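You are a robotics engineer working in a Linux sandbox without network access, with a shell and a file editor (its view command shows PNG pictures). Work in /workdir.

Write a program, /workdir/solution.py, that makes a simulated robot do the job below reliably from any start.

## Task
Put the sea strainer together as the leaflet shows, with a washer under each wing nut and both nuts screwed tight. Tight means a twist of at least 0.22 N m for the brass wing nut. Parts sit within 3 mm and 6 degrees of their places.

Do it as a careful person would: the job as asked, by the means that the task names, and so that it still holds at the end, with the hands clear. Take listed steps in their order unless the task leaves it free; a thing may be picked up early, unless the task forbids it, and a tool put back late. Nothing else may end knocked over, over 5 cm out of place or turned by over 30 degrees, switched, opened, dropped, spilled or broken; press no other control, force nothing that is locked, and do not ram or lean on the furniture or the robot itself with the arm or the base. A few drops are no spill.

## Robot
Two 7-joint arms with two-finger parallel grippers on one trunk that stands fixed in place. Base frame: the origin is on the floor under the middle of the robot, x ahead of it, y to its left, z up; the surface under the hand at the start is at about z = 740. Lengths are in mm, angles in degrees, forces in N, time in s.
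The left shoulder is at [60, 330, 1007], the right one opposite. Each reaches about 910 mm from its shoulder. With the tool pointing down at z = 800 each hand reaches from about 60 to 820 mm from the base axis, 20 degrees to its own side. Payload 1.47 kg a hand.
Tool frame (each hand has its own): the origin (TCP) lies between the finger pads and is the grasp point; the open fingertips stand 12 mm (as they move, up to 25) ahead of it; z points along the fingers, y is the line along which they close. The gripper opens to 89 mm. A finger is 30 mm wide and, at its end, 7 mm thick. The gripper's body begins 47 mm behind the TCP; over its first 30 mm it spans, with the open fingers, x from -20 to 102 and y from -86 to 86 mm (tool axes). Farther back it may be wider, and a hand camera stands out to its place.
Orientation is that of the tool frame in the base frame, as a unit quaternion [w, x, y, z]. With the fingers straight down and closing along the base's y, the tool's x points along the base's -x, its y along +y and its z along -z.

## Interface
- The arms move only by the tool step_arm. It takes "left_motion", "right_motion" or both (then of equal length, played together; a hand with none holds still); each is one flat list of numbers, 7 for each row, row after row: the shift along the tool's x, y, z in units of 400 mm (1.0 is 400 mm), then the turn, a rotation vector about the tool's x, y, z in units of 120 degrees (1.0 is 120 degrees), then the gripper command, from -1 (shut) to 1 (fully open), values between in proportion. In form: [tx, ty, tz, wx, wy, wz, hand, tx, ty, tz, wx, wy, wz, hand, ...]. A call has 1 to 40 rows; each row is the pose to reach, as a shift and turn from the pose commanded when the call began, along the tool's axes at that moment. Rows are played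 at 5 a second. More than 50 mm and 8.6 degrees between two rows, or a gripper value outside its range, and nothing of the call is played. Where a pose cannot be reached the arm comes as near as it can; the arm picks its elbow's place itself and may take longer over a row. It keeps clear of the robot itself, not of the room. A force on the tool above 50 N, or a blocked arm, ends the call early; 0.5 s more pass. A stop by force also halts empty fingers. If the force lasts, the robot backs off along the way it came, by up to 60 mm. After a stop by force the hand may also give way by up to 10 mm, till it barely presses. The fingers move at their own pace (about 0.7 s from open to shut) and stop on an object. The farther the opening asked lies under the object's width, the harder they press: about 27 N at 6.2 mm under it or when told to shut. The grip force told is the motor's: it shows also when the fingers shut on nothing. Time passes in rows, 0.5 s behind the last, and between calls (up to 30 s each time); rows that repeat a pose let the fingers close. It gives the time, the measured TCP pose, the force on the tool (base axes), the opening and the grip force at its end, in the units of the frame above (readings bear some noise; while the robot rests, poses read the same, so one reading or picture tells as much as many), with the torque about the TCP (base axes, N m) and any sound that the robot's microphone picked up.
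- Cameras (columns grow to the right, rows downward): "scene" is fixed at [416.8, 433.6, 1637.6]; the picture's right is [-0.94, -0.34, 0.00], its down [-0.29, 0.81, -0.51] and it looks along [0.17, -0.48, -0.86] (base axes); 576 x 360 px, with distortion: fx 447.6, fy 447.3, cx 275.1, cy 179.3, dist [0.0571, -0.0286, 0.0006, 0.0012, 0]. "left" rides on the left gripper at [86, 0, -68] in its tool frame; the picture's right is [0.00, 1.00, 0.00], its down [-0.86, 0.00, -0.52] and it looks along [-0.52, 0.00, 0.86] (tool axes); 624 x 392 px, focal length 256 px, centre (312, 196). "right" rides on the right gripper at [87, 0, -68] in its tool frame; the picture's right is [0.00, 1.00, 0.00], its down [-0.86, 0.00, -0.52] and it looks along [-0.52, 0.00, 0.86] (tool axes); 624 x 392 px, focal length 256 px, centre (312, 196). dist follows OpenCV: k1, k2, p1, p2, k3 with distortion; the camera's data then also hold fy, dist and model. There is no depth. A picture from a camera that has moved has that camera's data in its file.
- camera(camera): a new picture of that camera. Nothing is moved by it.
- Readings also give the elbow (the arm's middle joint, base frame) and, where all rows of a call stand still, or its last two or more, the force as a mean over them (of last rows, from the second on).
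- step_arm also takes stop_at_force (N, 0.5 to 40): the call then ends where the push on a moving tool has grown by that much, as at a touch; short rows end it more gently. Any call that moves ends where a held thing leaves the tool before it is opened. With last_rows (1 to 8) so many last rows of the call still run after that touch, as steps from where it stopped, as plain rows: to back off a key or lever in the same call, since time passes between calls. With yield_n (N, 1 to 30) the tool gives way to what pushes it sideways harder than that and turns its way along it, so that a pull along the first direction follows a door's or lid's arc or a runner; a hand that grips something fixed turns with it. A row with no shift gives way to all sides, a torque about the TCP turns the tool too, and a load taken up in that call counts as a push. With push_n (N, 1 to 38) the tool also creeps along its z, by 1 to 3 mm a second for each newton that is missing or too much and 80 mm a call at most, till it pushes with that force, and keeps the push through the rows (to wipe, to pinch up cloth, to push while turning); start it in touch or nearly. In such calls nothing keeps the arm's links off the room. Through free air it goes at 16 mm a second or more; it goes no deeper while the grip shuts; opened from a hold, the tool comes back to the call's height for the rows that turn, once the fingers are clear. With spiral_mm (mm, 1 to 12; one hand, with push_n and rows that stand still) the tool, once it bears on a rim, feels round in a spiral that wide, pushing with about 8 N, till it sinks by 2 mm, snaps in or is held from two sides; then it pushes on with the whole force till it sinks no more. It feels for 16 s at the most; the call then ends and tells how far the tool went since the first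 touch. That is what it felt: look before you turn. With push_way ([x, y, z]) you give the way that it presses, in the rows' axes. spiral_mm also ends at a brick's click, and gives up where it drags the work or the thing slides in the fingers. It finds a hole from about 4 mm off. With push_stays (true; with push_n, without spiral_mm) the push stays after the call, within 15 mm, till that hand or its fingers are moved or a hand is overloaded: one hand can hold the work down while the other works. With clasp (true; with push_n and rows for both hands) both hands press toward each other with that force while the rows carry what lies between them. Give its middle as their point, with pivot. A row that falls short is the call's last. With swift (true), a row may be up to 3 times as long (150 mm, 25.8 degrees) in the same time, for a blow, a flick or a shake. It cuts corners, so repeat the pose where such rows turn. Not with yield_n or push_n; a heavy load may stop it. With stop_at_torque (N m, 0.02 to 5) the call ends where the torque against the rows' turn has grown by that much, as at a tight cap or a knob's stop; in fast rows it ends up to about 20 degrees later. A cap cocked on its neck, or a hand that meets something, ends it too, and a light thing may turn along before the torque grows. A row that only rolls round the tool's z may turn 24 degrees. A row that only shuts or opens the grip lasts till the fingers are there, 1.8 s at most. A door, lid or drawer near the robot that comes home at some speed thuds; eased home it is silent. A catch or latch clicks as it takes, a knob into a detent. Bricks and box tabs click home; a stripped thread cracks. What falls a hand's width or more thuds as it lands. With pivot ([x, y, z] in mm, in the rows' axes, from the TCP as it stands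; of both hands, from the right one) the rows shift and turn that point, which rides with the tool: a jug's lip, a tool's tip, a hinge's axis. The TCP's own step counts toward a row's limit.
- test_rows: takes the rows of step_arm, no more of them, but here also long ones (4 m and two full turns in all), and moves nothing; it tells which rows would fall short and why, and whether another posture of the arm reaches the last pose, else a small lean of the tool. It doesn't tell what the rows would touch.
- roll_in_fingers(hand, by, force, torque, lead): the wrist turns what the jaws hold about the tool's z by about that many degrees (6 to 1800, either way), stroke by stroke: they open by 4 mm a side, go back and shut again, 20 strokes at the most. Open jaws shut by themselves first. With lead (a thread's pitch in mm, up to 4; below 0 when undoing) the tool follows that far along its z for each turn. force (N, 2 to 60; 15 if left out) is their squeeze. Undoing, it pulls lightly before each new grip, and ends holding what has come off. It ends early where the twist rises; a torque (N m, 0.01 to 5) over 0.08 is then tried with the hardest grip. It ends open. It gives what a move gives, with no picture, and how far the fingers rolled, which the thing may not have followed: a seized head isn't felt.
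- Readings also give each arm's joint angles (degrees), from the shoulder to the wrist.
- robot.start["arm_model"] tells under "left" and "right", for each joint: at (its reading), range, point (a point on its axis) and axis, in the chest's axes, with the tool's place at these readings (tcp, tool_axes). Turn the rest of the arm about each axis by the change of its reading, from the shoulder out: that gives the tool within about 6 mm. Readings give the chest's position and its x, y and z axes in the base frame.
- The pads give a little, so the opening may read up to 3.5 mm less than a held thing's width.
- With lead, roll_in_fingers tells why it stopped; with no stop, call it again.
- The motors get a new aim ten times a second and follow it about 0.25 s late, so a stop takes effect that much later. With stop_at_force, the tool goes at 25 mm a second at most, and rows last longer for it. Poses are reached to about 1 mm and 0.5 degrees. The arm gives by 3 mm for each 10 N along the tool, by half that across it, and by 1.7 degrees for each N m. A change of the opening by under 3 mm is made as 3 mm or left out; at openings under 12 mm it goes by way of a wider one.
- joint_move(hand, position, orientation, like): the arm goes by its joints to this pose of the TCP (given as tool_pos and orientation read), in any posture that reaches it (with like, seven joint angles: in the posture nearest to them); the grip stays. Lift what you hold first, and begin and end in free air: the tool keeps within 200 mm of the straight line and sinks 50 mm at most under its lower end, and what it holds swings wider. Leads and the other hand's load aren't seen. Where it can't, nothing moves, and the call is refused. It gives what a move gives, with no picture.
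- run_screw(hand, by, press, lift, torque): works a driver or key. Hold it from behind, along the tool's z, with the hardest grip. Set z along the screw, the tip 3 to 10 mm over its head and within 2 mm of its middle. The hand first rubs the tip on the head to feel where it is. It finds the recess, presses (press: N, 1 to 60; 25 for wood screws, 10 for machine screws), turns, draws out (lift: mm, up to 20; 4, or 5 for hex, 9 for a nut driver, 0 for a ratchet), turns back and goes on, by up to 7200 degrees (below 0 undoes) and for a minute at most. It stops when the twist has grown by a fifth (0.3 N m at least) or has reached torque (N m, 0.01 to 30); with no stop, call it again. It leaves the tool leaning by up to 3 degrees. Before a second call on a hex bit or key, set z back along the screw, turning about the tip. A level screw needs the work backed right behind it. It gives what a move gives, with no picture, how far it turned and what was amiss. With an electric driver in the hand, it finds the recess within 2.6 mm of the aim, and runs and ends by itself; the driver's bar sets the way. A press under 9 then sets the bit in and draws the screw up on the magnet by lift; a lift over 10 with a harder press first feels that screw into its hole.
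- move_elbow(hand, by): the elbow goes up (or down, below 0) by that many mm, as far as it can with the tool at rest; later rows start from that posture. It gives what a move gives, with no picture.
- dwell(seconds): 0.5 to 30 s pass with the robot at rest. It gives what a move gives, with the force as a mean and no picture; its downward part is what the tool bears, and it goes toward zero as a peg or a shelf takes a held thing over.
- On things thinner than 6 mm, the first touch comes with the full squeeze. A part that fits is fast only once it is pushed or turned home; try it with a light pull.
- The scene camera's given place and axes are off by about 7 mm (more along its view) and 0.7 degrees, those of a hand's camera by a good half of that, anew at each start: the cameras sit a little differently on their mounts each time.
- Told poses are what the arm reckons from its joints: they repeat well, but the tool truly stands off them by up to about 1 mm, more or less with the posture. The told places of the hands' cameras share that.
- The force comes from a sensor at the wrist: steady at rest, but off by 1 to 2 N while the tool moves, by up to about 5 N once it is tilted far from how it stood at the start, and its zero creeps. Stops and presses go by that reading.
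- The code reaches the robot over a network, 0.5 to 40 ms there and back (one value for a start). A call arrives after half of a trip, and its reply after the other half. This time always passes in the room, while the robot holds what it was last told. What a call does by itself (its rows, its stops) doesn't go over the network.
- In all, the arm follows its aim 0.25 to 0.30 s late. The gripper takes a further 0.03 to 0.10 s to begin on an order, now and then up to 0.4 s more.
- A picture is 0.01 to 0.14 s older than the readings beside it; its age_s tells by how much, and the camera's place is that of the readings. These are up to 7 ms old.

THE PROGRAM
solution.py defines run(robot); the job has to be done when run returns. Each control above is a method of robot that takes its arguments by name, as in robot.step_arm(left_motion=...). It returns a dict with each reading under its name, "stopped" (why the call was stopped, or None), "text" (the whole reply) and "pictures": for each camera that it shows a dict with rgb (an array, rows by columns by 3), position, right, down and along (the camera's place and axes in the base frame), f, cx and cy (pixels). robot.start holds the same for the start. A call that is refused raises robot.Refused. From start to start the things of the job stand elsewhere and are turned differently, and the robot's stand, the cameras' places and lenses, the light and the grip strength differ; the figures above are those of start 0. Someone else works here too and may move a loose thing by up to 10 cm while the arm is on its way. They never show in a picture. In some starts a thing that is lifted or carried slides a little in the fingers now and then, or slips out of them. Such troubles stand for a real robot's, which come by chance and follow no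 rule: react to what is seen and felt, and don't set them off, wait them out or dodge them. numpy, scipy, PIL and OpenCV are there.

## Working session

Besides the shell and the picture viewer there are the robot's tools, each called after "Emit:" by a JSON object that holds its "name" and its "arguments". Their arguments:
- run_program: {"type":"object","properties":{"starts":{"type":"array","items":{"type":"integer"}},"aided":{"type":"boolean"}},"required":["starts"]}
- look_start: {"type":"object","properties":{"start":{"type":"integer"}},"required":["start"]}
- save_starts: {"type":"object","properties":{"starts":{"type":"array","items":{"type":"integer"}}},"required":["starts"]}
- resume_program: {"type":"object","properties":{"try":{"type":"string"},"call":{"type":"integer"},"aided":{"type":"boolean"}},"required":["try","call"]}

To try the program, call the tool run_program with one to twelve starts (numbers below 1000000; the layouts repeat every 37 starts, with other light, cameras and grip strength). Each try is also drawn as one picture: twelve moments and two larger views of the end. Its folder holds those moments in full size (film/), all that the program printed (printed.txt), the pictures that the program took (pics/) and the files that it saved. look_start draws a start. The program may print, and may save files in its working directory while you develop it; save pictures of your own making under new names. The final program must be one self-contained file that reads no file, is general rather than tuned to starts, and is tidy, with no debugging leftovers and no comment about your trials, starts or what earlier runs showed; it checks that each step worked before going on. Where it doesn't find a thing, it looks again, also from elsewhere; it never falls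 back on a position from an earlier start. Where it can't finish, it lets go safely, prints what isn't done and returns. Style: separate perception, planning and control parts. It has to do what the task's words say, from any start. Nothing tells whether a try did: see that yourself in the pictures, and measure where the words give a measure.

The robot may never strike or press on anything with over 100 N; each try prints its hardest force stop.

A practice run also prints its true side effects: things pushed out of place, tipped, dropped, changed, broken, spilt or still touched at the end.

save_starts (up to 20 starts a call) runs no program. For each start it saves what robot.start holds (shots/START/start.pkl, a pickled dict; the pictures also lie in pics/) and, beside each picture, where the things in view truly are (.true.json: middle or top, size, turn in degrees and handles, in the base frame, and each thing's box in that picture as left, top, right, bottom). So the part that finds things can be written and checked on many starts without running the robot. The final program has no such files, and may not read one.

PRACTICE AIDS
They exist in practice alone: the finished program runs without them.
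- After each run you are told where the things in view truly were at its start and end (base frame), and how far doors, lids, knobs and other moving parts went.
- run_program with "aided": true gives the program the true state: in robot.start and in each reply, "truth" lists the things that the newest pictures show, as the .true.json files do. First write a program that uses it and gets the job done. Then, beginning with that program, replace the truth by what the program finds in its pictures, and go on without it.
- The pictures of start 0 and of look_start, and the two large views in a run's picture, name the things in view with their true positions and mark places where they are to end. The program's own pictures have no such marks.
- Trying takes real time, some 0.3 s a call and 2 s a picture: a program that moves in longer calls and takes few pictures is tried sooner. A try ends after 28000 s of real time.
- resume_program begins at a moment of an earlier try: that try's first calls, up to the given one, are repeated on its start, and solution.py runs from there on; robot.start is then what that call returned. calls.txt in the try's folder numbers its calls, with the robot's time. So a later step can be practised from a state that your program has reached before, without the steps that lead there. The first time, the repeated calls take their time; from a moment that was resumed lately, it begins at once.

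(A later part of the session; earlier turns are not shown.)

```bash
cd /workdir; cat src/p4_ctl.py; cat dev/tiny.sh dev/brief.sh; python build.py dev/hook.py dev/drop.py
```

```text
# ======================================================================================
# Control: one arm
# ======================================================================================

class Setback(Exception):
    """A step did not go as planned; it may be tried again."""


class Unfinished(Exception):
    """The job cannot be taken any further."""


Load = namedtuple("Load", "part grip width")


def nearest_on(path, tool):
    """The pose on a path of straight pieces that lies nearest to a tool's place."""
    options = []
    for start, end in zip(path, path[1:]):
        way = end[:3, 3] - start[:3, 3]
        share = np.clip(np.dot(tool[:3, 3] - start[:3, 3], way) / (np.dot(way, way) + 1e-9), 0, 1)
        options.append(shift(*way * share) @ start @ turn(*rotation_vector(inverse(start) @ end) * share))
    return min(options, key=lambda option: norm(option[:3, 3] - tool[:3, 3]))


class Arm:
    """Plays moves on one arm and keeps its last readings, its commanded pose and what it holds."""

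    def __init__(self, robot, hand, camera):
        self.robot, self.hand, self.camera = robot, hand, camera
        self.readings = robot.start
        self.aim, self.gap_aim = self.tool, FULLY_OPEN
        self.load = None
        self.parked = False

    def _reading(self, name):
        return np.array(self.readings[f"{self.hand}_{name}"], float)

    @property
    def tool(self):
        w, x, y, z = self._reading("orientation")
        return pose(Rotation.from_quat([x, y, z, w]).as_matrix(), self._reading("tool_pos"))

    @property
    def gap(self):
        return float(self._reading("finger_gap"))

    @property
    def squeeze(self):
        return float(self._reading("grip_force"))

    @property
    def force(self):
        return self._reading("force")

    @property
    def twist(self):
        """The torque that works against a clockwise turn about the upright."""
        return float(self._reading("torque")[2])

    @property
    def joints(self):
        return self._reading("joint angles")

    @property
    def roll(self):
        """The commanded roll, on the same winding as the wrist's last joint."""
        wound = self.joints[6] + 180.0
        return wound + wrap(roll_of(self.hand, self.aim) - wound)

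    @property
    def spare_turn(self):
        """How far the wrist can still turn clockwise."""
        return ROLL_RANGE[1] - self.roll if self.hand == "right" else self.roll - ROLL_RANGE[0]

    @property
    def twisted(self):
        """Whether the arm has drifted far from the posture that plans count on: elbow up, wrist bent down."""
        return bool((abs(self.joints[[0, 2, 4]]) > (130, 80, 110)).any() or self.joints[5] < -15)

    def raise_elbow(self):
        for _ in range(3):
            before = self.joints
            if before[1] < 15 or not 35 < abs(before[2]) < 120:
                break
            self.readings = self.robot.move_elbow(hand=self.hand, by=150)
            self.aim = self.tool
            if abs(self.joints[2] - before[2]) < 3:
                break

    def untwist(self, tool):
        """Goes by the joints to a pose high beside the trunk, in the plain posture."""
        x, y, z, w = map(float, Rotation.from_matrix(tool[:3, :3]).as_quat())
        plain = [-22.0, -45.0, 0.0, 135.0, 0.0, 90.0, float(roll_of(self.hand, tool)) - 180.0]
        try:
            self.readings = self.robot.joint_move(hand=self.hand, position=tool[:3, 3].tolist(),
                                                  orientation=[w, x, y, z], like=plain)
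        except self.robot.Refused:
            return
        self.aim = self.tool

    def view(self, picture=None):
        picture = picture or self.robot.camera(camera=self.hand)["pictures"][self.hand]
        return View(picture, self.camera, self.tool, self.gap)

    def _rows(self, tools, gaps):
        rows, turned = [], np.zeros(3)
        for tool, gap in zip(tools, gaps):
            step = inverse(self.aim) @ tool
            vector = rotation_vector(step)
            way = unit(vector if norm(vector) > 1e-6 else turned)
            turned = min((vector + laps * 360 * way for laps in (0, 1, -1)), key=lambda option: norm(option - turned))
            rows += [*(step[:3, 3] / 400), *(turned / 120), np.clip(gap / 44.5 - 1, -1, 1)]
        return {f"{self.hand}_motion": [float(value) for value in rows]}

    def steps(self, legs, pace):
        """Cuts legs, each a list of poses, into rows of even length."""
        rows, last = [], self.aim
        for leg in legs:
            knots = [last] + list(leg)
            moves = [(b[:3, 3] - a[:3, 3], rotation_vector(inverse(a) @ b)) for a, b in zip(knots, knots[1:])]
            ends = np.cumsum([max(norm(way) / pace, norm(vector) / 8.0, 1e-9) for way, vector in moves])
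            if ends[-1] > 1e-3:
                count = int(np.ceil(ends[-1]))
                for mark in np.interp(np.linspace(0, ends[-1], count + 1)[1:], np.r_[0, ends], np.arange(len(knots))):
                    i = min(int(mark), len(moves) - 1)
                    rows.append(shift(*moves[i][0] * (mark - i)) @ knots[i] @ turn(*moves[i][1] * (mark - i)))
            last = knots[-1]
        return rows or [last]

    def play(self, tools, **options):
        """Plays rows; returns whether a touch or a twist that was asked to end them did so."""
        self.parked = False
        resumed = 0
        while tools:
            chunk = tools[:40 if norm(rotation_vector(inverse(self.aim) @ tools[:21][-1])) < 80 or len(tools) < 21 else 20]
            self.readings = self.robot.step_arm(**self._rows(chunk, [self.gap_aim] * len(chunk)), **options)
            stop = self.readings["stopped"]
            if stop and "row's line" in stop:
                self.aim = nearest_on([self.aim] + chunk, self.tool)
            else:
                self.aim = self.tool if stop or norm(self.tool[:3, 3] - chunk[-1][:3, 3]) > 8 else chunk[-1]
            if stop and "left the tool" in stop:
                if self.load and not self.holds():
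                    raise Setback(f"the {self.load.part.kind} slipped out of the fingers")
                resumed += 1
                if resumed > 6:
                    raise Setback("the hand keeps stopping")
                reached = np.argmin([norm(tool[:3, 3] - self.aim[:3, 3]) + norm(rotation_vector(inverse(tool) @ self.aim))
                                     for tool in chunk])
                tools = self.steps([[tools[reached]]], 25.0) + tools[reached + 1:]
            elif stop and ("asked" in stop or "spiral_mm" in options and "limit" not in stop):
                return True
            elif stop:
                raise Setback(f"the {self.hand} arm was stopped: {stop}")
            else:
                tools = tools[len(chunk):]
        return False

    def holds(self):
        return self.gap > 0.5 * self.load.width and self.squeeze > 0.3

    def reaches(self, legs):
        rows = self.steps(legs, 150.0)
        rows = rows[::-max(len(rows) // 12, 1)][::-1]
        return "fall short" not in self.robot.test_rows(**self._rows(rows, [self.gap_aim] * len(rows)))["text"]

    def follow(self, legs, pace=45.0):
        goal = legs[-1][-1]
        self.play(self.steps(legs, pace))
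        miss, self.aim = inverse(goal) @ self.tool, self.tool
        if norm(miss[:3, 3]) > 8 or norm(rotation_vector(miss)) > 5:
            raise Setback(f"the {self.hand} arm fell short of its pose")

    def move(self, goal, pace=25.0):
        self.follow([[goal]], pace)

    def lower(self, goal, force=4.0, pace=2.5, last=4.0):
        """Goes straight to a pose, the last millimetres very slowly; returns whether it touched on the way."""
        way = goal[:3, 3] - self.aim[:3, 3]
        rows = self.steps([[shift(*-unit(way) * min(last, norm(way))) @ goal]], pace)
        count = int(np.ceil(min(last, norm(way)) / 0.9))
        rows += [shift(*(rows[-1][:3, 3] - goal[:3, 3]) * share) @ goal for share in np.linspace(1, 0, count + 1)[1:]]
        return self.play(rows, stop_at_force=force)

    def set_gap(self, gap):
        self.gap_aim = gap
        self.play([self.aim] * 2)

    def press(self, tools, force, **options):
        """Plays rows while pressing straight down."""
        way = [float(value) for value in -self.aim[2, :3]]
        self.play(tools, push_n=force, push_way=way, **options)
        self.aim = shift(z=-0.3 * force) @ self.tool

    def spin_rows(self, angle, pace, sink=0.0):
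        count = int(np.ceil(abs(angle) / pace))
        return [self.aim @ shift(z=sink * share) @ turn(z=angle * share) for share in np.linspace(0, 1, count + 1)[1:]]

    def wind_up(self, tight):
        """Turns clockwise, at last in small steps, till the half-closed fingers hold a twist at rest."""
        rest, place = self.twist, self.tool[:3, 3]
        self.play(self.spin_rows(self.spare_turn - 30, 2.5), stop_at_torque=0.8 * tight)
        while self.twist - rest < tight or self.gap < self.gap_aim - 3:
            if self.spare_turn < 5 or norm(self.tool[:3, 3] - place) > 3.0:
                return False
            self.play(self.spin_rows(4.0, 2.0))
        return True
#!/bin/bash
# tiny.sh RUNDIRS : only the events
for d in "$@"; do echo "#### $d"; awk '/== (screw|tighten)/{s=1} /== install/{s=0} !(s&&/left the tool/)' /workdir/runs/$d/log.txt | grep -E 'Trying|Stopped|Not done|put together|STOP|heard|lost|DROP|LANDED|fallen|MISSING|study|nudge|FAILED|insert False|== end|== install|Error|fall short|File' | grep -v 'it sank and bears' | sed 's/; the commanded pose is now the measured one//; s/ real [0-9]* cpu [0-9]*//; s/  */ /g; s/== install (.\([a-z]*\).*/<\1>/' | cut -c1-${W:-170} | awk '/>$/{printf "%s ",$0;next}1'; done
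#!/bin/bash
# brief.sh RUNDIRS : short form of the logs
for d in "$@"; do echo "#### $d"; grep -v -e untwist -e 'closed' -e 'let_go' -e 'pressed' -e 'stroke stop' /workdir/runs/$d/log.txt | awk '/== (screw|tighten)/{s=1} /== install/{s=0} !(s&&/on_seat|left the tool/)' | grep -v '^\[[0-9]*\]    [a-z]* 0\.' | sed 's/; the commanded pose is now the measured one//; s/ real [0-9]* cpu [0-9]*//; s/  */ /g' | cut -c1-${W:-190}; done
```

Emit:
{"name": "run_program", "arguments": {"starts": [142,144,146,147,161,150,151,152], "aided": true}}

```text
start 142: the program did not end by itself; ended at 421 s after 249 calls; force stops 0; side effects: none; picture: runs/036_start142/film.png
truly, at the start (base frame, mm): strainer basket middle [503.0, -215.0, 783.0], turned -85.0 degrees; lid seal middle [499.0, 246.0, 742.0], turned -110.0 degrees; clear lid middle [677.0, 34.0, 758.0], turned 36.0 degrees; lid yoke middle [684.0, -249.0, 748.0], turned -92.0 degrees; steel washer middle [585.0, -242.0, 749.0], turned -90.0 degrees; steel washer middle [585.0, -298.0, 749.0], turned -90.0 degrees; brass wing nut middle [542.0, 25.0, 749.0], turned -33.0 degrees; brass wing nut middle [696.0, -74.0, 749.0], turned -146.0 degrees
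truly, at the end (base frame, mm): strainer basket middle [612.0, -174.0, 773.0], turned 79.0 degrees; lid seal middle [499.0, 246.0, 742.0], turned -110.0 degrees; clear lid middle [677.0, 34.0, 758.0], turned 36.0 degrees; lid yoke middle [684.0, -249.0, 748.0], turned -92.0 degrees; steel washer middle [585.0, -242.0, 749.0], turned -90.0 degrees; steel washer middle [585.0, -298.0, 749.0], turned -90.0 degrees; brass wing nut middle [542.0, 25.0, 749.0], turned -33.0 degrees; brass wing nut middle [696.0, -74.0, 749.0], turned -146.0 degrees; strainer leaflet middle [897.0, -153.0, 873.0], turned -79.0 degrees

start 144: the program ran to its end; ended at 745 s after 469 calls; force stops 0; side effects: none; picture: runs/036_start144/film.png
truly, at the start (base frame, mm): strainer basket middle [537.0, 270.0, 783.0], turned -140.0 degrees; lid seal middle [542.0, 423.0, 747.0], turned -82.0 degrees; clear lid middle [420.0, 103.0, 758.0], turned -136.0 degrees; lid yoke middle [675.0, -55.0, 747.0], turned -72.0 degrees; steel washer middle [585.0, -42.0, 749.0], turned -90.0 degrees; steel washer middle [585.0, -98.0, 749.0], turned -90.0 degrees; brass wing nut middle [541.0, -226.0, 749.0], turned -66.0 degrees; brass wing nut middle [481.0, -145.0, 749.0], turned -7.0 degrees
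truly, at the end (base frame, mm): lid seal middle [570.0, 109.0, 822.0], turned -126.0 degrees; clear lid middle [569.0, 110.0, 835.0], turned 168.0 degrees; lid yoke middle [570.0, 109.0, 835.0], turned 91.0 degrees; steel washer middle [570.0, 42.0, 840.0], turned 110.0 degrees; steel washer middle [570.0, 178.0, 840.0], turned 1.0 degrees; brass wing nut middle [541.0, -226.0, 749.0], turned -66.0 degrees; brass wing nut middle [570.0, 178.0, 859.0], turned -130.0 degrees

start 146: the program ran to its end; ended at 2224 s after 1401 calls; force stops 0; side effects: none; picture: runs/036_start146/film.png
truly, at the start (base frame, mm): strainer basket middle [481.0, 104.0, 783.0], turned -164.0 degrees; lid seal middle [538.0, 229.0, 742.0], turned -67.0 degrees; clear lid middle [726.0, 82.0, 758.0], turned -120.0 degrees; lid yoke middle [714.0, -150.0, 749.0], turned -60.0 degrees; steel washer middle [594.0, -90.0, 749.0], turned -89.0 degrees; steel washer middle [585.0, -148.0, 749.0], turned -90.0 degrees; brass wing nut middle [475.0, -245.0, 749.0], turned 90.0 degrees; brass wing nut middle [379.0, 64.0, 749.0], turned -19.0 degrees
truly, at the end (base frame, mm): lid seal middle [570.0, 60.0, 822.0], turned -92.0 degrees; clear lid middle [579.0, 59.0, 841.0], turned -134.0 degrees; lid yoke middle [432.0, -88.0, 744.0], turned 100.0 degrees; steel washer middle [570.0, 128.0, 823.0], turned -69.0 degrees; brass wing nut middle [475.0, -245.0, 749.0], turned 90.0 degrees; brass wing nut middle [379.0, 64.0, 749.0], turned -19.0 degrees; strainer leaflet middle [910.0, 114.0, 873.0], turned -91.0 degrees

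start 147: the simulator could not run this start; take another

start 161: the program ran to its end; ended at 1134 s after 752 calls; force stops 0; side effects: none; picture: runs/036_start161/film.png
truly, at the start (base frame, mm): strainer basket middle [410.0, 194.0, 783.0], turned 145.0 degrees; lid seal middle [535.0, 384.0, 747.0], turned -77.0 degrees; clear lid middle [649.0, 204.0, 758.0], turned 35.0 degrees; lid yoke middle [686.0, -80.0, 750.0], turned -90.0 degrees; steel washer middle [581.0, -94.0, 749.0], turned -84.0 degrees; steel washer middle [576.0, -148.0, 749.0], turned -91.0 degrees; brass wing nut middle [705.0, 45.0, 749.0], turned -7.0 degrees; brass wing nut middle [389.0, -177.0, 749.0], turned -75.0 degrees
truly, at the end (base frame, mm): strainer basket middle [242.0, 153.0, 773.0], turned 28.0 degrees; lid seal middle [571.0, 59.0, 822.0], turned -49.0 degrees; clear lid middle [570.0, 60.0, 835.0], turned 103.0 degrees; lid yoke middle [571.0, 61.0, 835.0], turned 90.0 degrees; steel washer middle [570.0, -8.0, 840.0], turned 61.0 degrees; steel washer middle [571.0, 128.0, 840.0], turned -55.0 degrees; brass wing nut middle [718.0, 44.0, 749.0], turned 0.0 degrees; brass wing nut middle [570.0, 128.0, 859.0], turned -130.0 degrees

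start 150: the program ran to its end; ended at 1896 s after 1092 calls; force stops 0; side effects: none; picture: runs/036_start150/film.png
truly, at the start (base frame, mm): strainer basket middle [607.0, 138.0, 783.0], turned -16.0 degrees; lid seal middle [561.0, 277.0, 747.0], turned -85.0 degrees; clear lid middle [377.0, -78.0, 758.0], turned -158.0 degrees; lid yoke middle [663.0, -212.0, 749.0], turned -91.0 degrees; steel washer middle [585.0, -192.0, 749.0], turned -90.0 degrees; steel washer middle [585.0, -248.0, 749.0], turned -90.0 degrees; brass wing nut middle [434.0, 42.0, 749.0], turned 84.0 degrees; brass wing nut middle [397.0, -246.0, 749.0], turned -59.0 degrees
truly, at the end (base frame, mm): strainer basket middle [734.0, -156.0, 772.0], turned -28.0 degrees; lid seal middle [568.0, 17.0, 785.0], turned -166.0 degrees; clear lid middle [571.0, -39.0, 834.0], turned -21.0 degrees; lid yoke middle [571.0, -39.0, 834.0], turned -90.0 degrees; steel washer middle [571.0, 28.0, 839.0], turned -1.0 degrees; steel washer middle [571.0, -108.0, 839.0], turned 106.0 degrees; brass wing nut middle [525.0, 48.0, 748.0], turned -81.0 degrees; brass wing nut middle [570.0, 28.0, 859.0], turned 125.0 degrees

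start 151: the program ran to its end; ended at 919 s after 485 calls; force stops 0; side effects: none; picture: runs/036_start151/film.png
truly, at the start (base frame, mm): strainer basket middle [410.0, 8.0, 783.0], turned 131.0 degrees; lid seal middle [511.0, 219.0, 742.0], turned -53.0 degrees; clear lid middle [359.0, 149.0, 758.0], turned 171.0 degrees; lid yoke middle [657.0, -225.0, 752.0], turned -97.0 degrees; steel washer middle [585.0, -142.0, 749.0], turned -90.0 degrees; steel washer middle [585.0, -198.0, 749.0], turned -90.0 degrees; brass wing nut middle [669.0, -50.0, 749.0], turned 154.0 degrees; brass wing nut middle [429.0, -101.0, 749.0], turned -169.0 degrees
truly, at the end (base frame, mm): strainer basket middle [571.0, 11.0, 797.0], turned 90.0 degrees; lid seal middle [571.0, 65.0, 785.0], turned -142.0 degrees; clear lid middle [359.0, 149.0, 758.0], turned 171.0 degrees; lid yoke middle [657.0, -225.0, 752.0], turned -97.0 degrees; steel washer middle [585.0, -142.0, 749.0], turned -90.0 degrees; steel washer middle [585.0, -198.0, 749.0], turned -90.0 degrees; brass wing nut middle [669.0, -50.0, 749.0], turned 154.0 degrees; brass wing nut middle [429.0, -101.0, 749.0], turned -169.0 degrees; strainer leaflet middle [876.0, -6.0, 873.0], turned -94.0 degrees

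start 152: the program did not end by itself; ended at 602 s after 379 calls; force stops 0; side effects: none; picture: runs/036_start152/film.png
truly, at the start (base frame, mm): strainer basket middle [589.0, -146.0, 783.0], turned -157.0 degrees; lid seal middle [620.0, 217.0, 742.0], turned -78.0 degrees; clear lid middle [722.0, 57.0, 758.0], turned 138.0 degrees; lid yoke middle [831.0, -308.0, 748.0], turned -58.0 degrees; steel washer middle [685.0, -242.0, 749.0], turned -90.0 degrees; steel washer middle [685.0, -298.0, 749.0], turned -90.0 degrees; brass wing nut middle [577.0, -62.0, 749.0], turned 129.0 degrees; brass wing nut middle [605.0, -294.0, 749.0], turned 140.0 degrees
truly, at the end (base frame, mm): strainer basket middle [606.0, -153.0, 790.0], turned -131.0 degrees; lid seal middle [668.0, -36.0, 786.0], turned -171.0 degrees; clear lid middle [722.0, 57.0, 758.0], turned 138.0 degrees; lid yoke middle [831.0, -308.0, 748.0], turned -58.0 degrees; steel washer middle [685.0, -242.0, 749.0], turned -90.0 degrees; steel washer middle [685.0, -298.0, 749.0], turned -90.0 degrees; brass wing nut middle [577.0, -62.0, 749.0], turned 129.0 degrees; brass wing nut middle [605.0, -294.0, 749.0], turned 140.0 degrees; strainer leaflet middle [986.0, 16.0, 873.0], turned -87.0 degrees
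```

```bash
cd /workdir; W=200 dev/tiny.sh 036_start142 036_start144 036_start151 036_start152 036_start161; tail -5 runs/036_start142/printed.txt; tail -5 runs/036_start152/printed.txt
```

```text
#### 036_start142
[32] lost washer v9 [ 590.6 -303.9 740.8]
[32] <basket> [46] DROP basket at [-23.8 -43.6 177.4]
Trying again: dropped on purpose.
[47] lost basket v12 [ 546.5 -134.3 930.1]
[51] LANDED basket v13 [(array([ 41.5, -83.6, 33. ]), 87, 79.0)]
[51] study basket
[59] study basket
[67] lost basket v17 [ 612.1 -173.6 773.1]
Trying again: no hand got a good way to the basket.
[80] fallen basket [18, 19, 20, 21] 0.48 [ 602.7 -173.1 779.6] tl9 | err[-9.3 0.9 6.6] tl87 dyaw79.6
[83] study basket
[90] study basket
[98] lost basket v26 [ 611.7 -174.2 773. ]
Trying again: no hand got a good way to the basket.
[111] fallen basket [27, 28, 29, 30] 0.50 [ 602.8 -170.6 776.1] tl8 | err[-9.2 3.4 3.1] tl87 dyaw9.1
[114] lost basket v31 [ 602.8 -170.6 776.1]
[127] fallen basket [32, 33, 34, 35] 0.48 [ 600.1 -174.7 781.2] tl8 | err[-11.9 -0.7 8.2] tl87 dyaw-85.1
[130] study basket
[137] study basket
[145] lost basket v40 [ 612.5 -173.7 773.3]
Trying again: no hand got a good way to the basket.
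[158] fallen basket [41, 42, 43, 44] 0.48 [ 600.6 -171.6 783.3] tl7 | err[-11.4 2.4 10.3] tl87 dyaw-55.3
[161] study basket
[168] study basket
[176] lost basket v49 [ 612.3 -173.9 773.2]
Trying again: no hand got a good way to the basket.
[189] fallen basket [50, 51, 52, 53] 0.48 [ 599.6 -174. 780.9] tl8 | err[-12.4 -0. 7.9] tl87 dyaw-60.1
[192] study basket
[199] study basket
[207] lost basket v58 [ 612.1 -173.5 773.1]
Trying again: no hand got a good way to the basket.
[220] fallen basket [59, 60, 61, 62] 0.48 [ 600.4 -171.1 778.4] tl3 | err[-11.6 2.9 5.4] tl87 dyaw-53.5
[220] study basket
[228] study basket
[236] lost basket v66 [ 612.6 -173.9 773.3]
Trying again: no hand got a good way to the basket.
#### 036_start144
[33] <basket> [50] DROP basket at [-13.9 68.2 168.9]
Trying again: dropped on purpose.
[61] LANDED basket v13 [(array([-174.9, -157.7, 43. ]), 0, 0.0)]
[79] <seal> [93] DROP seal at [ -1.3 11.9 136.9]
Trying again: dropped on purpose.
[94] lost seal v20 [568.8 122.6 888.3]
[98] LANDED seal v21 [(array([ 0.1, 17.3, 86. ]), 4, -102.0)]
[107] fallen seal [21, 22, 23, 24] 0.88 [571.9 128.1 824.4] tl3 | err[ 0.9 0.1 -1.6] tl4
Trying again: the seal did not come up well.
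[146] <lid> [166] DROP lid at [-62. -3.2 122.7]
Trying again: dropped on purpose.
[167] lost lid v38 [508.2 107.9 875.5]
[171] LANDED lid v39 [(array([-157.9, -48.7, 18. ]), 0, 154.0)]
[192] <yoke> [208] DROP yoke at [ 4.2 -6.8 139. ]
Trying again: dropped on purpose.
[209] lost yoke v47 [575.1 104. 890.4]
[213] LANDED yoke v48 [(array([ 75.1, -62.7, 8. ]), 173, -114.0)]
[254] <washer> [268] DROP washer at [ 8.5 -54.4 135.9]
Trying again: dropped on purpose.
[269] lost washer v59 [579.3 56.9 888. ]
[273] LANDED washer v60 [(array([ 9.1, -55.7, 100. ]), 0, -51.0), (array([ 14.1, -208.7, 9. ]), 0, -90.0)]
[293] <washer> [306] fallen washer [66, 67, 68, 69] NONE
[319] fallen washer [66, 67, 68, 69, 70, 71, 72, 73] 0.91 [580. 55.7 839.3] tl2 | err[-0. 0.7 -0.7] tl0
[338] insert False [569.8 56.1 872.2] hd89 ln56 off [-5.3 8.1 5.8] F [-3.1 4.3 3.8] gap 2.4
Trying again: the washer slipped out of the fingers.
[339] lost washer v77 [566.7 49.7 869.5]
[340] heard: thud
[358] heard: thud / STOP stopped in row 20 (left hand): the held thing left the tool
Trying again: the washer slipped out of the fingers.
[358] lost washer v81 [565.1 44.9 876.2]
[386] <nut> [420] heard: thud
[420] DROP nut at [-59.3 -41.2 103.2]
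Trying again: dropped on purpose.
[421] lost nut v93 [511. 69.4 855.2]
[426] LANDED nut v94 [(array([ -29.9, -336.7, 9. ]), 90, -66.0), (array([-71.9, -64.7, 9. ]), 90, -47.0)]
Not done: the nut is not in its place; a wing nut is not tight; a wing nut is not tight.
[469] == end clock 745.1
#### 036_start151
[32] <basket> [55] DROP basket at [-41.7 0.2 148.3]
Trying again: dropped on purpose.
[56] lost basket v15 [528.5 10.7 900.8]
[60] LANDED basket v16 [(array([-90.9, 101.8, 43. ]), 0, 178.0)]
[81] <seal> [95] DROP seal at [-16.4 58.4 129.2]
Trying again: dropped on purpose.
[96] lost seal v24 [553.6 68.5 880.7]
[100] LANDED seal v25 [(array([ 1.1, 54.8, 45. ]), 80, -142.0)]
[111] fallen seal [25, 26, 27, 28] 0.90 [570.5 65.5 784.8] tl81 | err[-0.5 0.5 -0.2] tl80
[111] study seal
[119] study seal
[127] lost seal v32 [570.7 65.3 785.6]
Trying again: no hand got a good way to the seal.
[140] fallen seal [33, 34, 35, 36] 0.89 [570.7 65.6 784.6] tl81 | err[-0.3 0.6 -0.4] tl80
[140] study seal
[148] study seal
[156] lost seal v40 [570.6 65.3 785.6]
Trying again: no hand got a good way to the seal.
[169] fallen seal [41, 42, 43, 44] 0.89 [570.5 65.5 784.8] tl81 | err[-0.5 0.5 -0.2] tl80
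[169] study seal
[177] study seal
[185] lost seal v48 [570.7 65.5 785.6]
Trying again: no hand got a good way to the seal.
[198] fallen seal [49, 50, 51, 52] 0.90 [570.5 65.6 785.2] tl81 | err[-0.5 0.6 0.2] tl80
[198] study seal
[206] study seal
[214] lost seal v56 [570.4 65.5 785.6]
Trying again: no hand got a good way to the seal.
[227] fallen seal [57, 58, 59, 60] 0.89 [570.5 65.5 784.7] tl81 | err[-0.5 0.5 -0.3] tl80
[227] study seal
[235] study seal
[243] lost seal v64 [570.6 65.4 785.6]
Trying again: no hand got a good way to the seal.
[256] fallen seal [65, 66, 67, 68] 0.89 [570.6 65.5 784.9] tl81 | err[-0.4 0.5 -0.1] tl80
[256] study seal
[264] study seal
[272] lost seal v72 [570.7 65.5 785.5]
Trying again: no hand got a good way to the seal.
[285] fallen seal [73, 74, 75, 76] 0.89 [570.5 65.6 784.7] tl81 | err[-0.5 0.6 -0.3] tl80
[285] study seal
[293] study seal
[301] lost seal v80 [570.9 65.3 785.5]
Trying again: no hand got a good way to the seal.
[314] fallen seal [81, 82, 83, 84] 0.88 [570.6 65.6 784.8] tl81 | err[-0.4 0.6 -0.2] tl80
[314] study seal
[322] study seal
[330] lost seal v88 [570.5 65.3 785.6]
Trying again: no hand got a good way to the seal.
[343] fallen seal [89, 90, 91, 92] 0.90 [570.6 65.5 784.6] tl81 | err[-0.4 0.5 -0.4] tl80
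[343] study seal
[351] study seal
[359] lost seal v96 [570.7 65.4 785.6]
Trying again: no hand got a good way to the seal.
[372] fallen seal [97, 98, 99, 100] 0.90 [570.4 65.5 784.7] tl81 | err[-0.6 0.5 -0.3] tl80
[372] study seal
[380] study seal
[388] lost seal v104 [570.5 65.6 785.5]
Trying again: no hand got a good way to the seal.
[401] fallen seal [105, 106, 107, 108] 0.88 [570.5 65.5 784.9] tl81 | err[-0.5 0.5 -0.1] tl80
[401] study seal
[409] study seal
[417] lost seal v112 [570.6 65.1 785.6]
Trying again: no hand got a good way to the seal.
[430] fallen seal [113, 114, 115, 116] 0.90 [570.7 65.6 784.9] tl81 | err[-0.3 0.6 -0.1] tl80
[430] study seal
[438] study seal
[446] lost seal v120 [570.4 65.4 785.6]
Trying again: no hand got a good way to the seal.
[459] fallen seal [121, 122, 123, 124] 0.89 [570.5 65.3 785.2] tl81 | err[-0.5 0.3 0.2] tl80
[459] study seal
[467] study seal
[475] lost seal v128 [570.7 65.3 785.6]
Trying again: no hand got a good way to the seal.
 File "solution.py", line 2351, in run
 File "solution.py", line 2251, in run
 File "solution.py", line 2392, in _asm
 File "solution.py", line 2296, in g
 File "solution.py", line 2124, in install
 File "solution.py", line 1847, in approach
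 File "solution.py", line 1829, in find
 File "solution.py", line 2296, in g
 File "solution.py", line 1754, in look
 File "solution.py", line 834, in update
 File "solution.py", line 870, in _follow
 File "solution.py", line 870, in <genexpr>  File "solution.py", line 477, in fit
 File "solution.py", line 406, in match
 File "solution.py", line 375, in outline
IndexError: index 178 is out of bounds for axis 0 with size 178
[485] == end clock 918.6
#### 036_start152
[31] <basket> [45] DROP basket at [-45.1 -31.8 145.2]
Trying again: dropped on purpose.
[46] lost basket v12 [ 625.1 -121. 898.3]
[50] LANDED basket v13 [(array([-65.2, -61.5, 50. ]), 17, -132.0)]
[59] fallen basket [13, 14, 15, 16] 0.56 [ 603.6 -150.6 786.2] tl10 | err[-1.4 0.4 -3.8] tl17 dyaw75.3
Trying again: a finger met something over the basket.
Trying again: a finger met something over the basket.
Trying again: a finger met something over the basket.
Trying again: a finger met something over the basket.
Trying again: a finger met something over the basket.
Trying again: a finger met something over the basket.
Trying again: a finger met something over the basket.
Trying again: a finger met something over the basket.
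Trying again: a finger met something over the basket.
Trying again: a finger met something over the basket.
Trying again: a finger met something over the basket.
Trying again: a finger met something over the basket.
Trying again: a finger met something over the basket.
Trying again: a finger met something over the basket.
Trying again: a finger met something over the basket.
Trying again: a finger met something over the basket.
Trying again: a finger met something over the basket.
Trying again: a finger met something over the basket.
Trying again: a finger met something over the basket.
[229] Stopped FAILED the basket could not be put in its place
[229] <seal> Trying again: a finger met something over the seal.
[255] DROP seal at [ -5.1 39.1 136.9]
Trying again: dropped on purpose.
[256] lost seal v59 [665.6 -49.5 889.4]
[260] LANDED seal v60 [(array([-2.2, 53.5, 46. ]), 81, -171.0)]
[270] fallen seal [60, 61, 62, 63] 0.87 [668. -35.4 784.4] tl80 | err[ 0. 0.6 -1.6] tl81
[270] study seal
[278] study seal
[286] lost seal v67 [668. -35.2 785.6]
Trying again: no hand got a good way to the seal.
[299] fallen seal [68, 69, 70, 71] 0.89 [667.7 -35.8 784.2] tl80 | err[-0.3 0.2 -1.8] tl81
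[299] study seal
[307] study seal
[315] lost seal v75 [668. -35.3 785.6]
Trying again: no hand got a good way to the seal.
[328] fallen seal [76, 77, 78, 79] 0.89 [667.7 -35.9 784.3] tl80 | err[-0.3 0.1 -1.7] tl81
[328] study seal
[336] study seal
[344] lost seal v83 [668. -35.5 785.6]
Trying again: no hand got a good way to the seal.
[357] fallen seal [84, 85, 86, 87] 0.89 [667.8 -35.9 784. ] tl80 | err[-0.2 0.1 -2. ] tl81
[357] study seal
[365] study seal
[373] lost seal v91 [668.1 -35.2 785.5]
Trying again: no hand got a good way to the seal.
#### 036_start161
[32] <basket> [46] DROP basket at [-31.6 26.3 147.9]
Trying again: dropped on purpose.
[47] lost basket v12 [538.4 86.9 899.7]
[51] LANDED basket v13 [(array([-328.7, 92.3, 33. ]), 87, 28.0)]
[61] fallen basket [13, 14, 15, 16] NONE
[79] fallen basket [13, 14, 15, 16, 17, 18, 19, 20] NONE
[142] fallen basket [36, 37, 38, 39] NONE
[191] Stopped FAILED no basket was found
[191] <seal> [205] DROP seal at [ -4.6 34.7 136.9]
Trying again: dropped on purpose.
[214] lost seal v58 [492.2 532.8 741.8]
[214] LANDED seal v58 [(array([-38.7, 463.3, 102. ]), 3, 123.0)]
[226] fallen seal [59, 60, 61, 62] 0.53 [362.6 416.4 860.3] tl25 | err[-83.4 -50.6 -31.7] tl3
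[228] heard: thud
[229] lost seal v63 [362.6 416.4 860.3]
[255] <lid> [272] DROP lid at [ 35. 64.2 152.5]
Trying again: dropped on purpose.
[273] lost lid v74 [604.9 125.6 904.4]
[277] LANDED lid v75 [(array([108.3, 82.3, 18. ]), 180, 8.0)]
[340] <yoke> [356] DROP yoke at [ 48.5 -58.2 130.8]
Trying again: dropped on purpose.
[357] lost yoke v91 [618.7 2.2 882.6]
[361] LANDED yoke v92 [(array([146.3, -63.7, 14. ]), 17, -97.0)]
[370] STOP stopped in row 1 (right hand): the held thing left the tool
Trying again: the fingers did not close on the yoke.
[382] STOP stopped in row 1 (right hand): the held thing left the tool
Trying again: the fingers did not close on the yoke.
Trying again: the right arm fell short of its pose.
[427] <washer> [443] DROP washer at [ 4.6 -48.4 138.7]
Trying again: dropped on purpose.
[444] lost washer v107 [574.2 12.6 890.8]
[448] LANDED washer v108 [(array([ 5.3, -47.7, 100. ]), 0, -30.0), (array([ 5.3, -208.7, 9. ]), 0, -91.0)]
[458] heard: thud / STOP stopped in row 6 (left hand): the held thing left the tool
Trying again: the washer slipped out of the fingers.
[458] lost washer v110 [571.6 -38.8 872.3]
[478] STOP stopped in row 3 (right hand): the held thing left the tool
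Trying again: the washer slipped out of the fingers.
[478] lost washer v113 [595.4 -33.3 746.2]
Trying again: the fingers did not close on the washer.
[509] lost washer v119 [599. -28.7 740.8]
[536] <washer> [549] fallen washer [125, 126, 127, 128] 0.91 [576.8 12.5 841.2] tl6 | err[ 0.8 -0.5 1.2] tl0
[564] heard: thud / STOP stopped in row 3 (right hand): the held thing left the tool
Trying again: the washer slipped out of the fingers.
[564] lost washer v131 [570.1 -7.6 866.4]
[579] STOP stopped in row 3 (right hand): the held thing left the tool
Trying again: the washer slipped out of the fingers.
[579] lost washer v134 [480.5 1.5 750.3]
[601] STOP stopped in row 4 (left hand): the held thing left the tool
Trying again: the washer slipped out of the fingers.
[601] lost washer v138 [501.6 4.6 773.6]
[617] STOP stopped in row 3 (left hand): the held thing left the tool
Trying again: the washer slipped out of the fingers.
[617] lost washer v141 [496.6 12. 751. ]
[646] <nut> [677] DROP nut at [-53.6 -4.7 128.3]
Trying again: dropped on purpose.
[678] lost nut v153 [515.5 56.5 881.2]
[683] LANDED nut v154 [(array([147.3, -16.7, 9. ]), 90, 0.0), (array([-60.7, -51.7, 8. ]), 121, -79.0)]
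[683] study nut
[690] study nut
[698] lost nut v158 [717.9 44.5 749.3]
Trying again: no hand got a good way to the nut.
Not done: the basket is not in its place; the nut is not in its place; a wing nut is not tight; a wing nut is not tight.
[752] == end clock 1133.7
```

```bash
cd /workdir; W=170 dev/tiny.sh 036_start146 036_start150 | grep -v study | awk '{k=$0; sub(/^\[[0-9]*\]/,"",k); gsub(/[-0-9. ,]+/,"",k); c[k]++; if(c[k]<=3)print}' | head -120; sed -n 115,215p src/p1_see.py
```

```text
#### 036_start146
[31] <basket> [45] DROP basket at [-56.7 27.7 144.4]
Trying again: dropped on purpose.
[46] lost basket v12 [513.4 87.7 896.3]
[50] LANDED basket v13 [(array([-54.8, 344.4, 33. ]), 87, -6.0)]
[60] lost basket v15 [828.4 268. 772.6]
[77] fallen basket [17, 18, 19, 20] NONE
[91] fallen basket [17, 18, 19, 20, 21, 22, 23, 24] NONE
[179] <seal> [193] DROP seal at [ -4.3 21.9 136.8]
Trying again: dropped on purpose.
[194] lost seal v49 [566.2 82.8 888.7]
[198] LANDED seal v50 [(array([-6.8, 16.4, 85. ]), 4, -79.0)]
[207] fallen seal [50, 51, 52, 53] 0.91 [563.1 77. 825. ] tl4 | err[0.1 0. 0. ] tl4
[232] <lid> [246] DROP lid at [ 12.4 1.6 135.6]
Trying again: dropped on purpose.
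[247] lost lid v62 [582.3 61.9 886.9]
[251] LANDED lid v63 [(array([ 6.2, -0.6, 100. ]), 7, -133.0)]
[260] fallen lid [63, 64, 65, 66] NONE
[273] fallen lid [63, 64, 65, 66, 67, 68, 69, 70] 0.91 [577.4 59.8 825.5] tl173 | err[ 1.4 -0.2 -14.5] tl7
Trying again: the fingers did not close on the lid.
Trying again: the fingers did not close on the lid.
Trying again: the fingers did not close on the lid.
[498] Stopped FAILED the lid could not be put in its place
[498] <yoke> [833] Stopped FAILED the yoke could not be put in its place
[833] <washer> [847] heard: thud
[847] DROP washer at [ 8.4 -106.5 115.6]
[848] lost washer v174 [578.3 -45.7 868.7]
[855] LANDED washer v175 [(array([ 24.2, -150.6, 9. ]), 0, -89.0), (array([ 10.2, -106.6, 1. ]), 0, -56.0)]
Trying again: the washer does not sit in its place.
Trying again: the washer did not come up well.
Trying again: the fingers did not close on the washer.
[926] lost washer v190 [588.8 -50.9 740.8]
[929] lost washer v191 [641.1 -32.5 739.3]
Trying again: the washer does not sit in its place.
Trying again: no hand got a good way to the washer.
[1007] fallen washer [206, 207, 208, 209] 0.65 [533.2 51.6 825.8] tl76 | err[-36.8 -76.4 2.8] tl0
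[1028] fallen washer [212, 213, 214, 215] 0.55 [535.4 45.3 826.8] tl87 | err[-34.6 -82.7 3.8] tl0
Trying again: no hand got a good way to the washer.
[1049] fallen washer [218, 219, 220, 221] 0.54 [532.6 43.3 831.3] tl65 | err[-37.4 -84.7 8.3] tl0
Trying again: no hand got a good way to the washer.
 File "solution.py", line 2351, in run
 File "solution.py", line 2251, in run
 File "solution.py", line 2392, in _asm
 File "solution.py", line 2296, in g
 File "solution.py", line 2124, in install
 File "solution.py", line 1862, in approach
 File "solution.py", line 2296, in g
 File "solution.py", line 2296, in g
 File "solution.py", line 1751, in look
 File "solution.py", line 2308, in _v
 if _S.calls>_S.limit: raise RuntimeError('dev limit')
RuntimeError: dev limit
[1401] == end clock 2224.1
#### 036_start150
[31] <basket> [47] DROP basket at [ 11.4 54.2 174.1]
[48] lost basket v12 [580.7 13.9 925.9]
[52] LANDED basket v13 [(array([ 163.8, -146.7, 32. ]), 88, -25.0)]
[62] fallen basket [13, 14, 15, 16] NONE
[196] Stopped FAILED no basket was found
[196] <seal> [210] DROP seal at [ -0.8 28.6 136.9]
[211] lost seal v57 [566.9 -12. 888.5]
[215] LANDED seal v58 [(array([-1.2, 57.3, 45. ]), 80, -166.0)]
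[226] fallen seal [58, 59, 60, 61] 0.89 [567.1 17.8 784.5] tl80 | err[-0.9 0.8 -0.5] tl80
[242] lost seal v65 [567.6 18.1 785.5]
Trying again: no hand got a good way to the seal.
[255] fallen seal [66, 67, 68, 69] 0.91 [567.1 17.7 784.3] tl80 | err[-0.9 0.7 -0.7] tl80
Trying again: no hand got a good way to the seal.
Trying again: no hand got a good way to the seal.
[764] Stopped FAILED the seal could not be put in its place
[764] <lid> [781] DROP lid at [-54.4 -10.5 119.6]
[782] lost lid v213 [514.8 -50.4 871. ]
[786] LANDED lid v214 [(array([-150.2, -69.7, 18. ]), 180, -42.0)]
[809] lost lid v218 [312. 32.8 787.1]
[833] <yoke> [847] DROP yoke at [ 23. -41.5 139.9]
[848] lost yoke v227 [592. -82.4 892.2]
[852] LANDED yoke v228 [(array([110.8, -80.7, 4. ]), 180, -137.0)]
[889] <washer> [903] DROP washer at [ 4.4 -10.1 133.9]
[908] LANDED washer v240 [(array([ 15.8, -151.7, 9. ]), 0, -90.0), (array([ 6.8, -10.7, 113. ]), 0, -25.0)]
[926] <washer> [938] fallen washer [245, 246, 247, 248] 0.53 [ 712. -153.9 814. ] tl45 | err[ 136. -102.9 -39. ] tl0
Trying again: the fingers did not close on the washer.
[975] fallen washer [255, 256, 257, 258] NONE
[1012] <nut> [1043] heard: thud
[1043] DROP nut at [-15. 65.1 145.7]
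[1044] lost nut v273 [554.1 23.9 898.4]
[1051] LANDED nut v274 [(array([-44.2, 88.3, 8. ]), 121, -81.0), (array([-172.2, -205.7, 9. ]), 90, -59.0)]
Not done: the basket is not in its place; the seal is not in its place; the nut is not in its place; a wing nut is not tight; a wing nut is not tight.
[1092] == end clock 1896.0
            if near.sum() > 300:
                tint = np.median(coarse[near][:, :2], axis=0)
        self.camera.table_colour = tint
        level = np.median(coarse[near][:, 2]) if near.any() else np.median(coarse[..., 2])
        weight = (near & (coarse[..., 2] > level - 0.35)).astype(np.float32)
        total = cv2.GaussianBlur(coarse * weight[..., None], (0, 0), 7) + 0.01 * np.float32([*tint, level])
        local = total / (cv2.GaussianBlur(weight, (0, 0), 7)[..., None] + 0.01)
        return cv2.resize(local, tuple(self.size), interpolation=cv2.INTER_LINEAR)


def paint(view, models, corner=(0, 0), size=None, zoom=1.0):
    """Draws (kind, pose) models as the view would see them: 8 * (index + 1) + material at each pixel."""
    size = view.size if size is None else size
    solids = []
    for index, (kind, place) in enumerate(models):
        shape = SHAPES[kind]
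        points = apply(place, shape.points)
        pixels = (view.project(points) - corner) * zoom
        shown = ((np.maximum.reduceat(pixels, shape.starts) > 0).all(1)
                 & (np.minimum.reduceat(pixels, shape.starts) < size).all(1))
        heights = np.add.reduceat(points[:, 2], shape.starts) / shape.counts
        solids += [(heights[i], 8 * (index + 1) + int(shape.materials[i]), pixels[start:start + shape.counts[i]])
                   for i, start in zip(np.flatnonzero(shown), shape.starts[shown])]
    image = np.zeros((size[1], size[0]), np.uint8)
    for _, label, pixels in sorted(solids, key=lambda solid: solid[0]):
        fill_hull(image, pixels, label)
    return image


def outline(view, kind, place):
    """Points round each solid's outline: in the model's frame, in the picture, their normals and materials."""
    shape = SHAPES[kind]
    pixels = view.project(apply(place, shape.points)).clip(-2000, 2000).astype(np.float32)
    hulls = [start + cv2.convexHull(pixels[start:start + count], returnPoints=False)[:, 0]
             for start, count in zip(shape.starts, shape.counts)]
    first, second = np.concatenate(hulls), np.concatenate([np.roll(hull, -1) for hull in hulls])
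    materials = np.repeat(shape.materials, [len(hull) for hull in hulls])
    lengths = norm(pixels[second] - pixels[first])
    ends = np.cumsum(lengths)
    marks = np.arange(0.5, ends[-1], np.clip(np.ptp(pixels, axis=0).max() / 50, 1.0, 3.0))
    side = np.searchsorted(ends, marks)
    share = ((ends[side] - marks) / lengths[side])[:, None]
    points = shape.points[first[side]] * share + shape.points[second[side]] * (1 - share)
    along = unit(pixels[second] - pixels[first])[side]
    return points, view.project(apply(place, points)), np.c_[along[:, 1], -along[:, 0]], materials[side]


def find_edges(view, pixels, normals, materials, reach):
    """For each outline point, the offset to the likeliest edge within reach, and that edge's strength."""
    offsets = np.arange(-reach - 2.5, reach + 2.6, 0.5)
    lines = pixels[:, None] + normals[:, None] * offsets[:, None]
    across = np.c_[-normals[:, 1], normals[:, 0]][:, None]
    colours = sum(sample(view.rgb, lines + across * side) for side in (-0.8, 0, 0.8)) / 3
    step = colours[:, 6:-2] - colours[:, 2:-6]
    contrast = norm(step) + 2.5 * norm(step - step.mean(2, keepdims=True))
    contrast *= 100 / (colours[:, 4:-4].mean((1, 2))[:, None] + 25)
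    likeness = np.zeros(lines.shape[:2], np.float32)
    for material in np.unique(materials):
        likeness[materials == material] = sample(view.likeness[material], lines[materials == material])
    strength = contrast * (0.15 + 0.85 * ramp(likeness[:, :-8] - likeness[:, 8:], -0.05, 0.35))
    offsets = offsets[4:-4]
    before, at, after = contrast[:, :-2], contrast[:, 1:-1], contrast[:, 2:]
    strength = strength[:, 1:-1] * (at >= before) * (at >= after)
    best = np.argmax(np.sqrt(strength) * np.exp(-0.5 * (offsets[1:-1] / reach) ** 2), axis=1)
    before, at, after, strength = (values[np.arange(len(best)), best] for values in (before, at, after, strength))
    return offsets[best + 1] + 0.25 * np.clip((before - after) / (before - 2 * at + after - 1e-6), -1, 1), strength


def match(view, kind, place, others, reach):
    """Pairs the visible outline of a model with edges in the picture; None where too little of it shows."""
    if (apply(inverse(view.place), place[:3, 3])[2]) < 30:
        return None
    points, pixels, normals, materials = outline(view, kind, place)
    corner, far = np.maximum(pixels.min(0) - 5, 0), np.minimum(pixels.max(0) + 5, view.size - 1)
    if (far - corner < 8).any():
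        return None
    zoom = np.clip(330 / (far - corner).max(), 1.5, 4.0)
    size = np.ceil((far - corner) * zoom).astype(int)
    labels = paint(view, [(kind, place)] + others, corner, size, zoom)
    to_view = np.array([[1 / zoom, 0, corner[0]], [0, 1 / zoom, corner[1]]])

    def window(image):
        return cv2.warpAffine(image, to_view, tuple(size), flags=cv2.WARP_INVERSE_MAP | cv2.INTER_LINEAR)

    labels[window(view.fingers.view(np.uint8)) > 0] = HIDDEN
    inner, outer, beyond = (look_up(labels, (pixels + normals * offset - corner) * zoom, HIDDEN)
                            for offset in (-0.7, 1.0, 2.0))
    clear = (inner == 8 + materials) & (pixels > 3).all(1) & (pixels < view.size - 4).all(1)
    for label in (outer, beyond):
        clear &= (label != HIDDEN) & (label % 8 != materials)
    if clear.sum() < 12:
        return None
    areas = {material: labels == 8 + material for material in np.unique(materials)}
    area = sum(mask.sum() for mask in areas.values())
    fill = sum(window(view.likeness[material])[mask].sum() for material, mask in areas.items()) / area
    low = pixels.min(0)
    whole = paint(view, [(kind, place)], low, np.full(2, 100), 98 / np.ptp(pixels, axis=0).max())
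    seen = area / zoom ** 2 / (np.count_nonzero(whole) * (np.ptp(pixels, axis=0).max() / 98) ** 2)
    around = look_up(view.table, (pixels + 4 * normals)[clear & (beyond == 0)], False)
    points, pixels, normals = points[clear], pixels[clear], normals[clear]
    offsets, strength = find_edges(view, pixels, normals, materials[clear], reach)
```

```bash
cd /workdir/dev; cat ut.py show.py mkres.py; python show.py 036_start151 3 1 25r 26r 27r 28r 29r 30r
```

```text
import sys,pickle,json,glob,time,os; sys.path[:0]=['/workdir/dev']
from sol import *
np.set_printoptions(precision=1,suppress=True,linewidth=200)
KIND={'strainer basket':'basket','lid seal':'seal','clear lid':'lid','lid yoke':'yoke','steel washer':'washer','brass wing nut':'nut'}
def toolpose(st,h):
    q=st[h+'_orientation'];return pose(Rotation.from_quat([q[1],q[2],q[3],q[0]]).as_matrix(),st[h+'_tool_pos'])
def draw(view,models,scale=1.5,txt=None):
    im=cv2.resize(view.rgb[...,::-1].astype(np.uint8),None,fx=scale,fy=scale,interpolation=cv2.INTER_CUBIC)
    lab=paint(view,models,(-.5+.5/scale,)*2,np.array(im.shape[1::-1]),scale)
    e=(lab!=np.roll(lab,1,0))|(lab!=np.roll(lab,1,1));im[e]=(0,0,255)
    f=cv2.resize(view.fingers.astype(np.uint8),im.shape[1::-1]);im[(f!=np.roll(f,1,0))|(f!=np.roll(f,1,1))]=(0,255,0)
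    if txt: cv2.putText(im,txt,(4,16),0,.55,(255,0,255),2)
    return im
def sheet(ims,cols,out='/workdir/v/m.png'):
    ims=list(ims)
    while len(ims)%cols: ims.append(ims[0]*0)
    cv2.imwrite(out,np.vstack([np.hstack(ims[i:i+cols]) for i in range(0,len(ims),cols)]))
def mid(k,P): return apply(P,SHAPES[k].middle)
def rundir(tag): return sorted(glob.glob(f'/workdir/runs/{tag}*'))[-1]
def loadview(run,n,cam=None):
    d=pickle.load(open(f'{rundir(run)}/w{n:03d}.pkl','rb'))
    if cam is None:
        cam=Camera();cam.correction=d['corr'];cam.calibrated=d['cal'];cam.table_colour=d['tint']
    v=View(d['pic'],cam,d['tool'],d['gap']);v.d=d;v.n=n;return v
def terr(kind,P,truth):
    T=[t for t in truth if KIND.get(t['name'])==kind];m=mid(kind,P);s=f'{m} tl{tilt(P):.0f}'
    if not T: return s
    t=min(T,key=lambda t:norm(m-t['centre']));yaw=bearing(P[:3,0])+(90 if kind in('yoke','basket') else 0)
    return s+f" | err{m-t['centre']} tl{t['tilt']}"+(f" dyaw{wrap(yaw-t['yaw'],180):.1f}" if kind in('yoke','basket','nut') else '')
def rebuild(run,n,first=0):
    w=World();cams={}
    last=loadview(run,n)
    for i in range(n,first-1,-1):
        d=pickle.load(open(f'{rundir(run)}/w{i:03d}.pkl','rb'))
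        if d['hand'] not in cams:
            c=Camera();c.correction=d['corr'];c.calibrated=d['cal'];c.table_colour=d['tint'];cams[d['hand']]=c
        v=loadview(run,i,cams[d['hand']])
        if i<10 or not d['load']: w.ground.carve(v,d['models'] if i>9 else loadview(run,10).d['before'])
    vs=[loadview(run,i) for i in range(10)]
    for v in vs: v.camera=cams.get(v.d['hand'],v.camera)
    L=find_leaflet(vs);w.leaf=L
    if L is not None: w.ground.add_leaflet(L)
    M=last.d['models'];w.body=M[0][1];free=list(w.parts)
    for k,P in M[1:]:
        p=next(p for p in free if p.kind==k);free.remove(p);p.put(P)
    return w
def mapim(w,sp=None):
    sp=sp or Space(w);h=sp.heights
    im=cv2.applyColorMap(np.clip(h/275*255,0,255).astype(np.uint8),cv2.COLORMAP_JET)
    sm=cv2.resize(w.ground.smooth.astype(np.uint8),None,fx=2,fy=2,interpolation=0)>0
    im[(h==0)&sm]=(200,200,200);low=cv2.resize(w.ground.height,None,fx=2,fy=2,interpolation=0);im[(h==0)&(low>0)]=(0,120,0)
    return cv2.resize(im[::-1,::-1],None,fx=2,fy=2,interpolation=0)
# show.py run cols scale n... ; suffix r = raw, z = zoom on the middle
from ut import *
run,cols,sc=sys.argv[1],int(sys.argv[2]),float(sys.argv[3]);ims=[]
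for a in sys.argv[4:]:
    n=int(a.rstrip('rzb'));v=loadview(run,n);M=[] if 'r' in a else v.d['before' if 'b' in a else 'models']
    if 'z' in a:
        im=draw(v,M,2*sc);h,w=im.shape[:2];im=im[int(h*.27):,w//4:][:int(392*sc),:int(624*sc)].copy();cv2.putText(im,a,(4,16),0,.55,(255,0,255),2)
    else: im=draw(v,M,sc,f"{a} {v.d['hand']} c{v.d['call']}")[:int(392*sc),:int(624*sc)]
    ims.append(im)
sheet(ims,cols)
# mkres.py RUN view 'statements using job'  -> solution.py that restores the world as of that view
from ut import *
import base64,zlib,subprocess
run,n,code=sys.argv[1],int(sys.argv[2]),sys.argv[3]
w=rebuild(run,n)
cams={}
for i in range(n,-1,-1):
    d=pickle.load(open(f'{rundir(run)}/w{i:03d}.pkl','rb'));cams.setdefault(d['hand'],(d['corr'],d['tint']))
st=dict(body=w.body,parts=[(p.kind,p.pose) for p in w.parts],g=(w.ground.height,w.ground.viewed,w.ground.bare_looks,w.ground.marked_looks,w.ground.leaflet),cams=cams)
b=base64.b64encode(zlib.compress(pickle.dumps(st))).decode()
src=f'''
def _init(s,robot):
    import base64,zlib
    st=_pk.loads(zlib.decompress(base64.b64decode("{b}")))
    s.world=w=World();s.tight=set();w.body=st['body'];w.body_rating=1
    s.arms={{h:Arm(robot,h,w.cameras[h]) for h in HANDS}}
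    for h,a in s.arms.items():
        a.gap_aim=a.gap;a.camera.correction,a.camera.table_colour=st['cams'][h];a.camera.calibrated=True
    g=w.ground;g.height,g.viewed,g.bare_looks,g.marked_looks,g.leaflet=st['g']
    for p,(k,P) in zip(w.parts,st['parts']):
        if P is None: continue
        p.put(P,0.9)
        for stud in ((1,-1) if k in ('nut','washer') else (None,)):
            if w.near_seat(p,stud): p.state,p.stud=SEATED,stud
Job.__init__=_init
def _assemble(job):
'''+''.join('    '+l+'\n' for l in code.split('\n'))+'Job.assemble=_assemble\n'
open('/workdir/dev/_res.py','w').write(src)
subprocess.run(['python','build.py','dev/hook.py','dev/_res.py'],cwd='/workdir')
```

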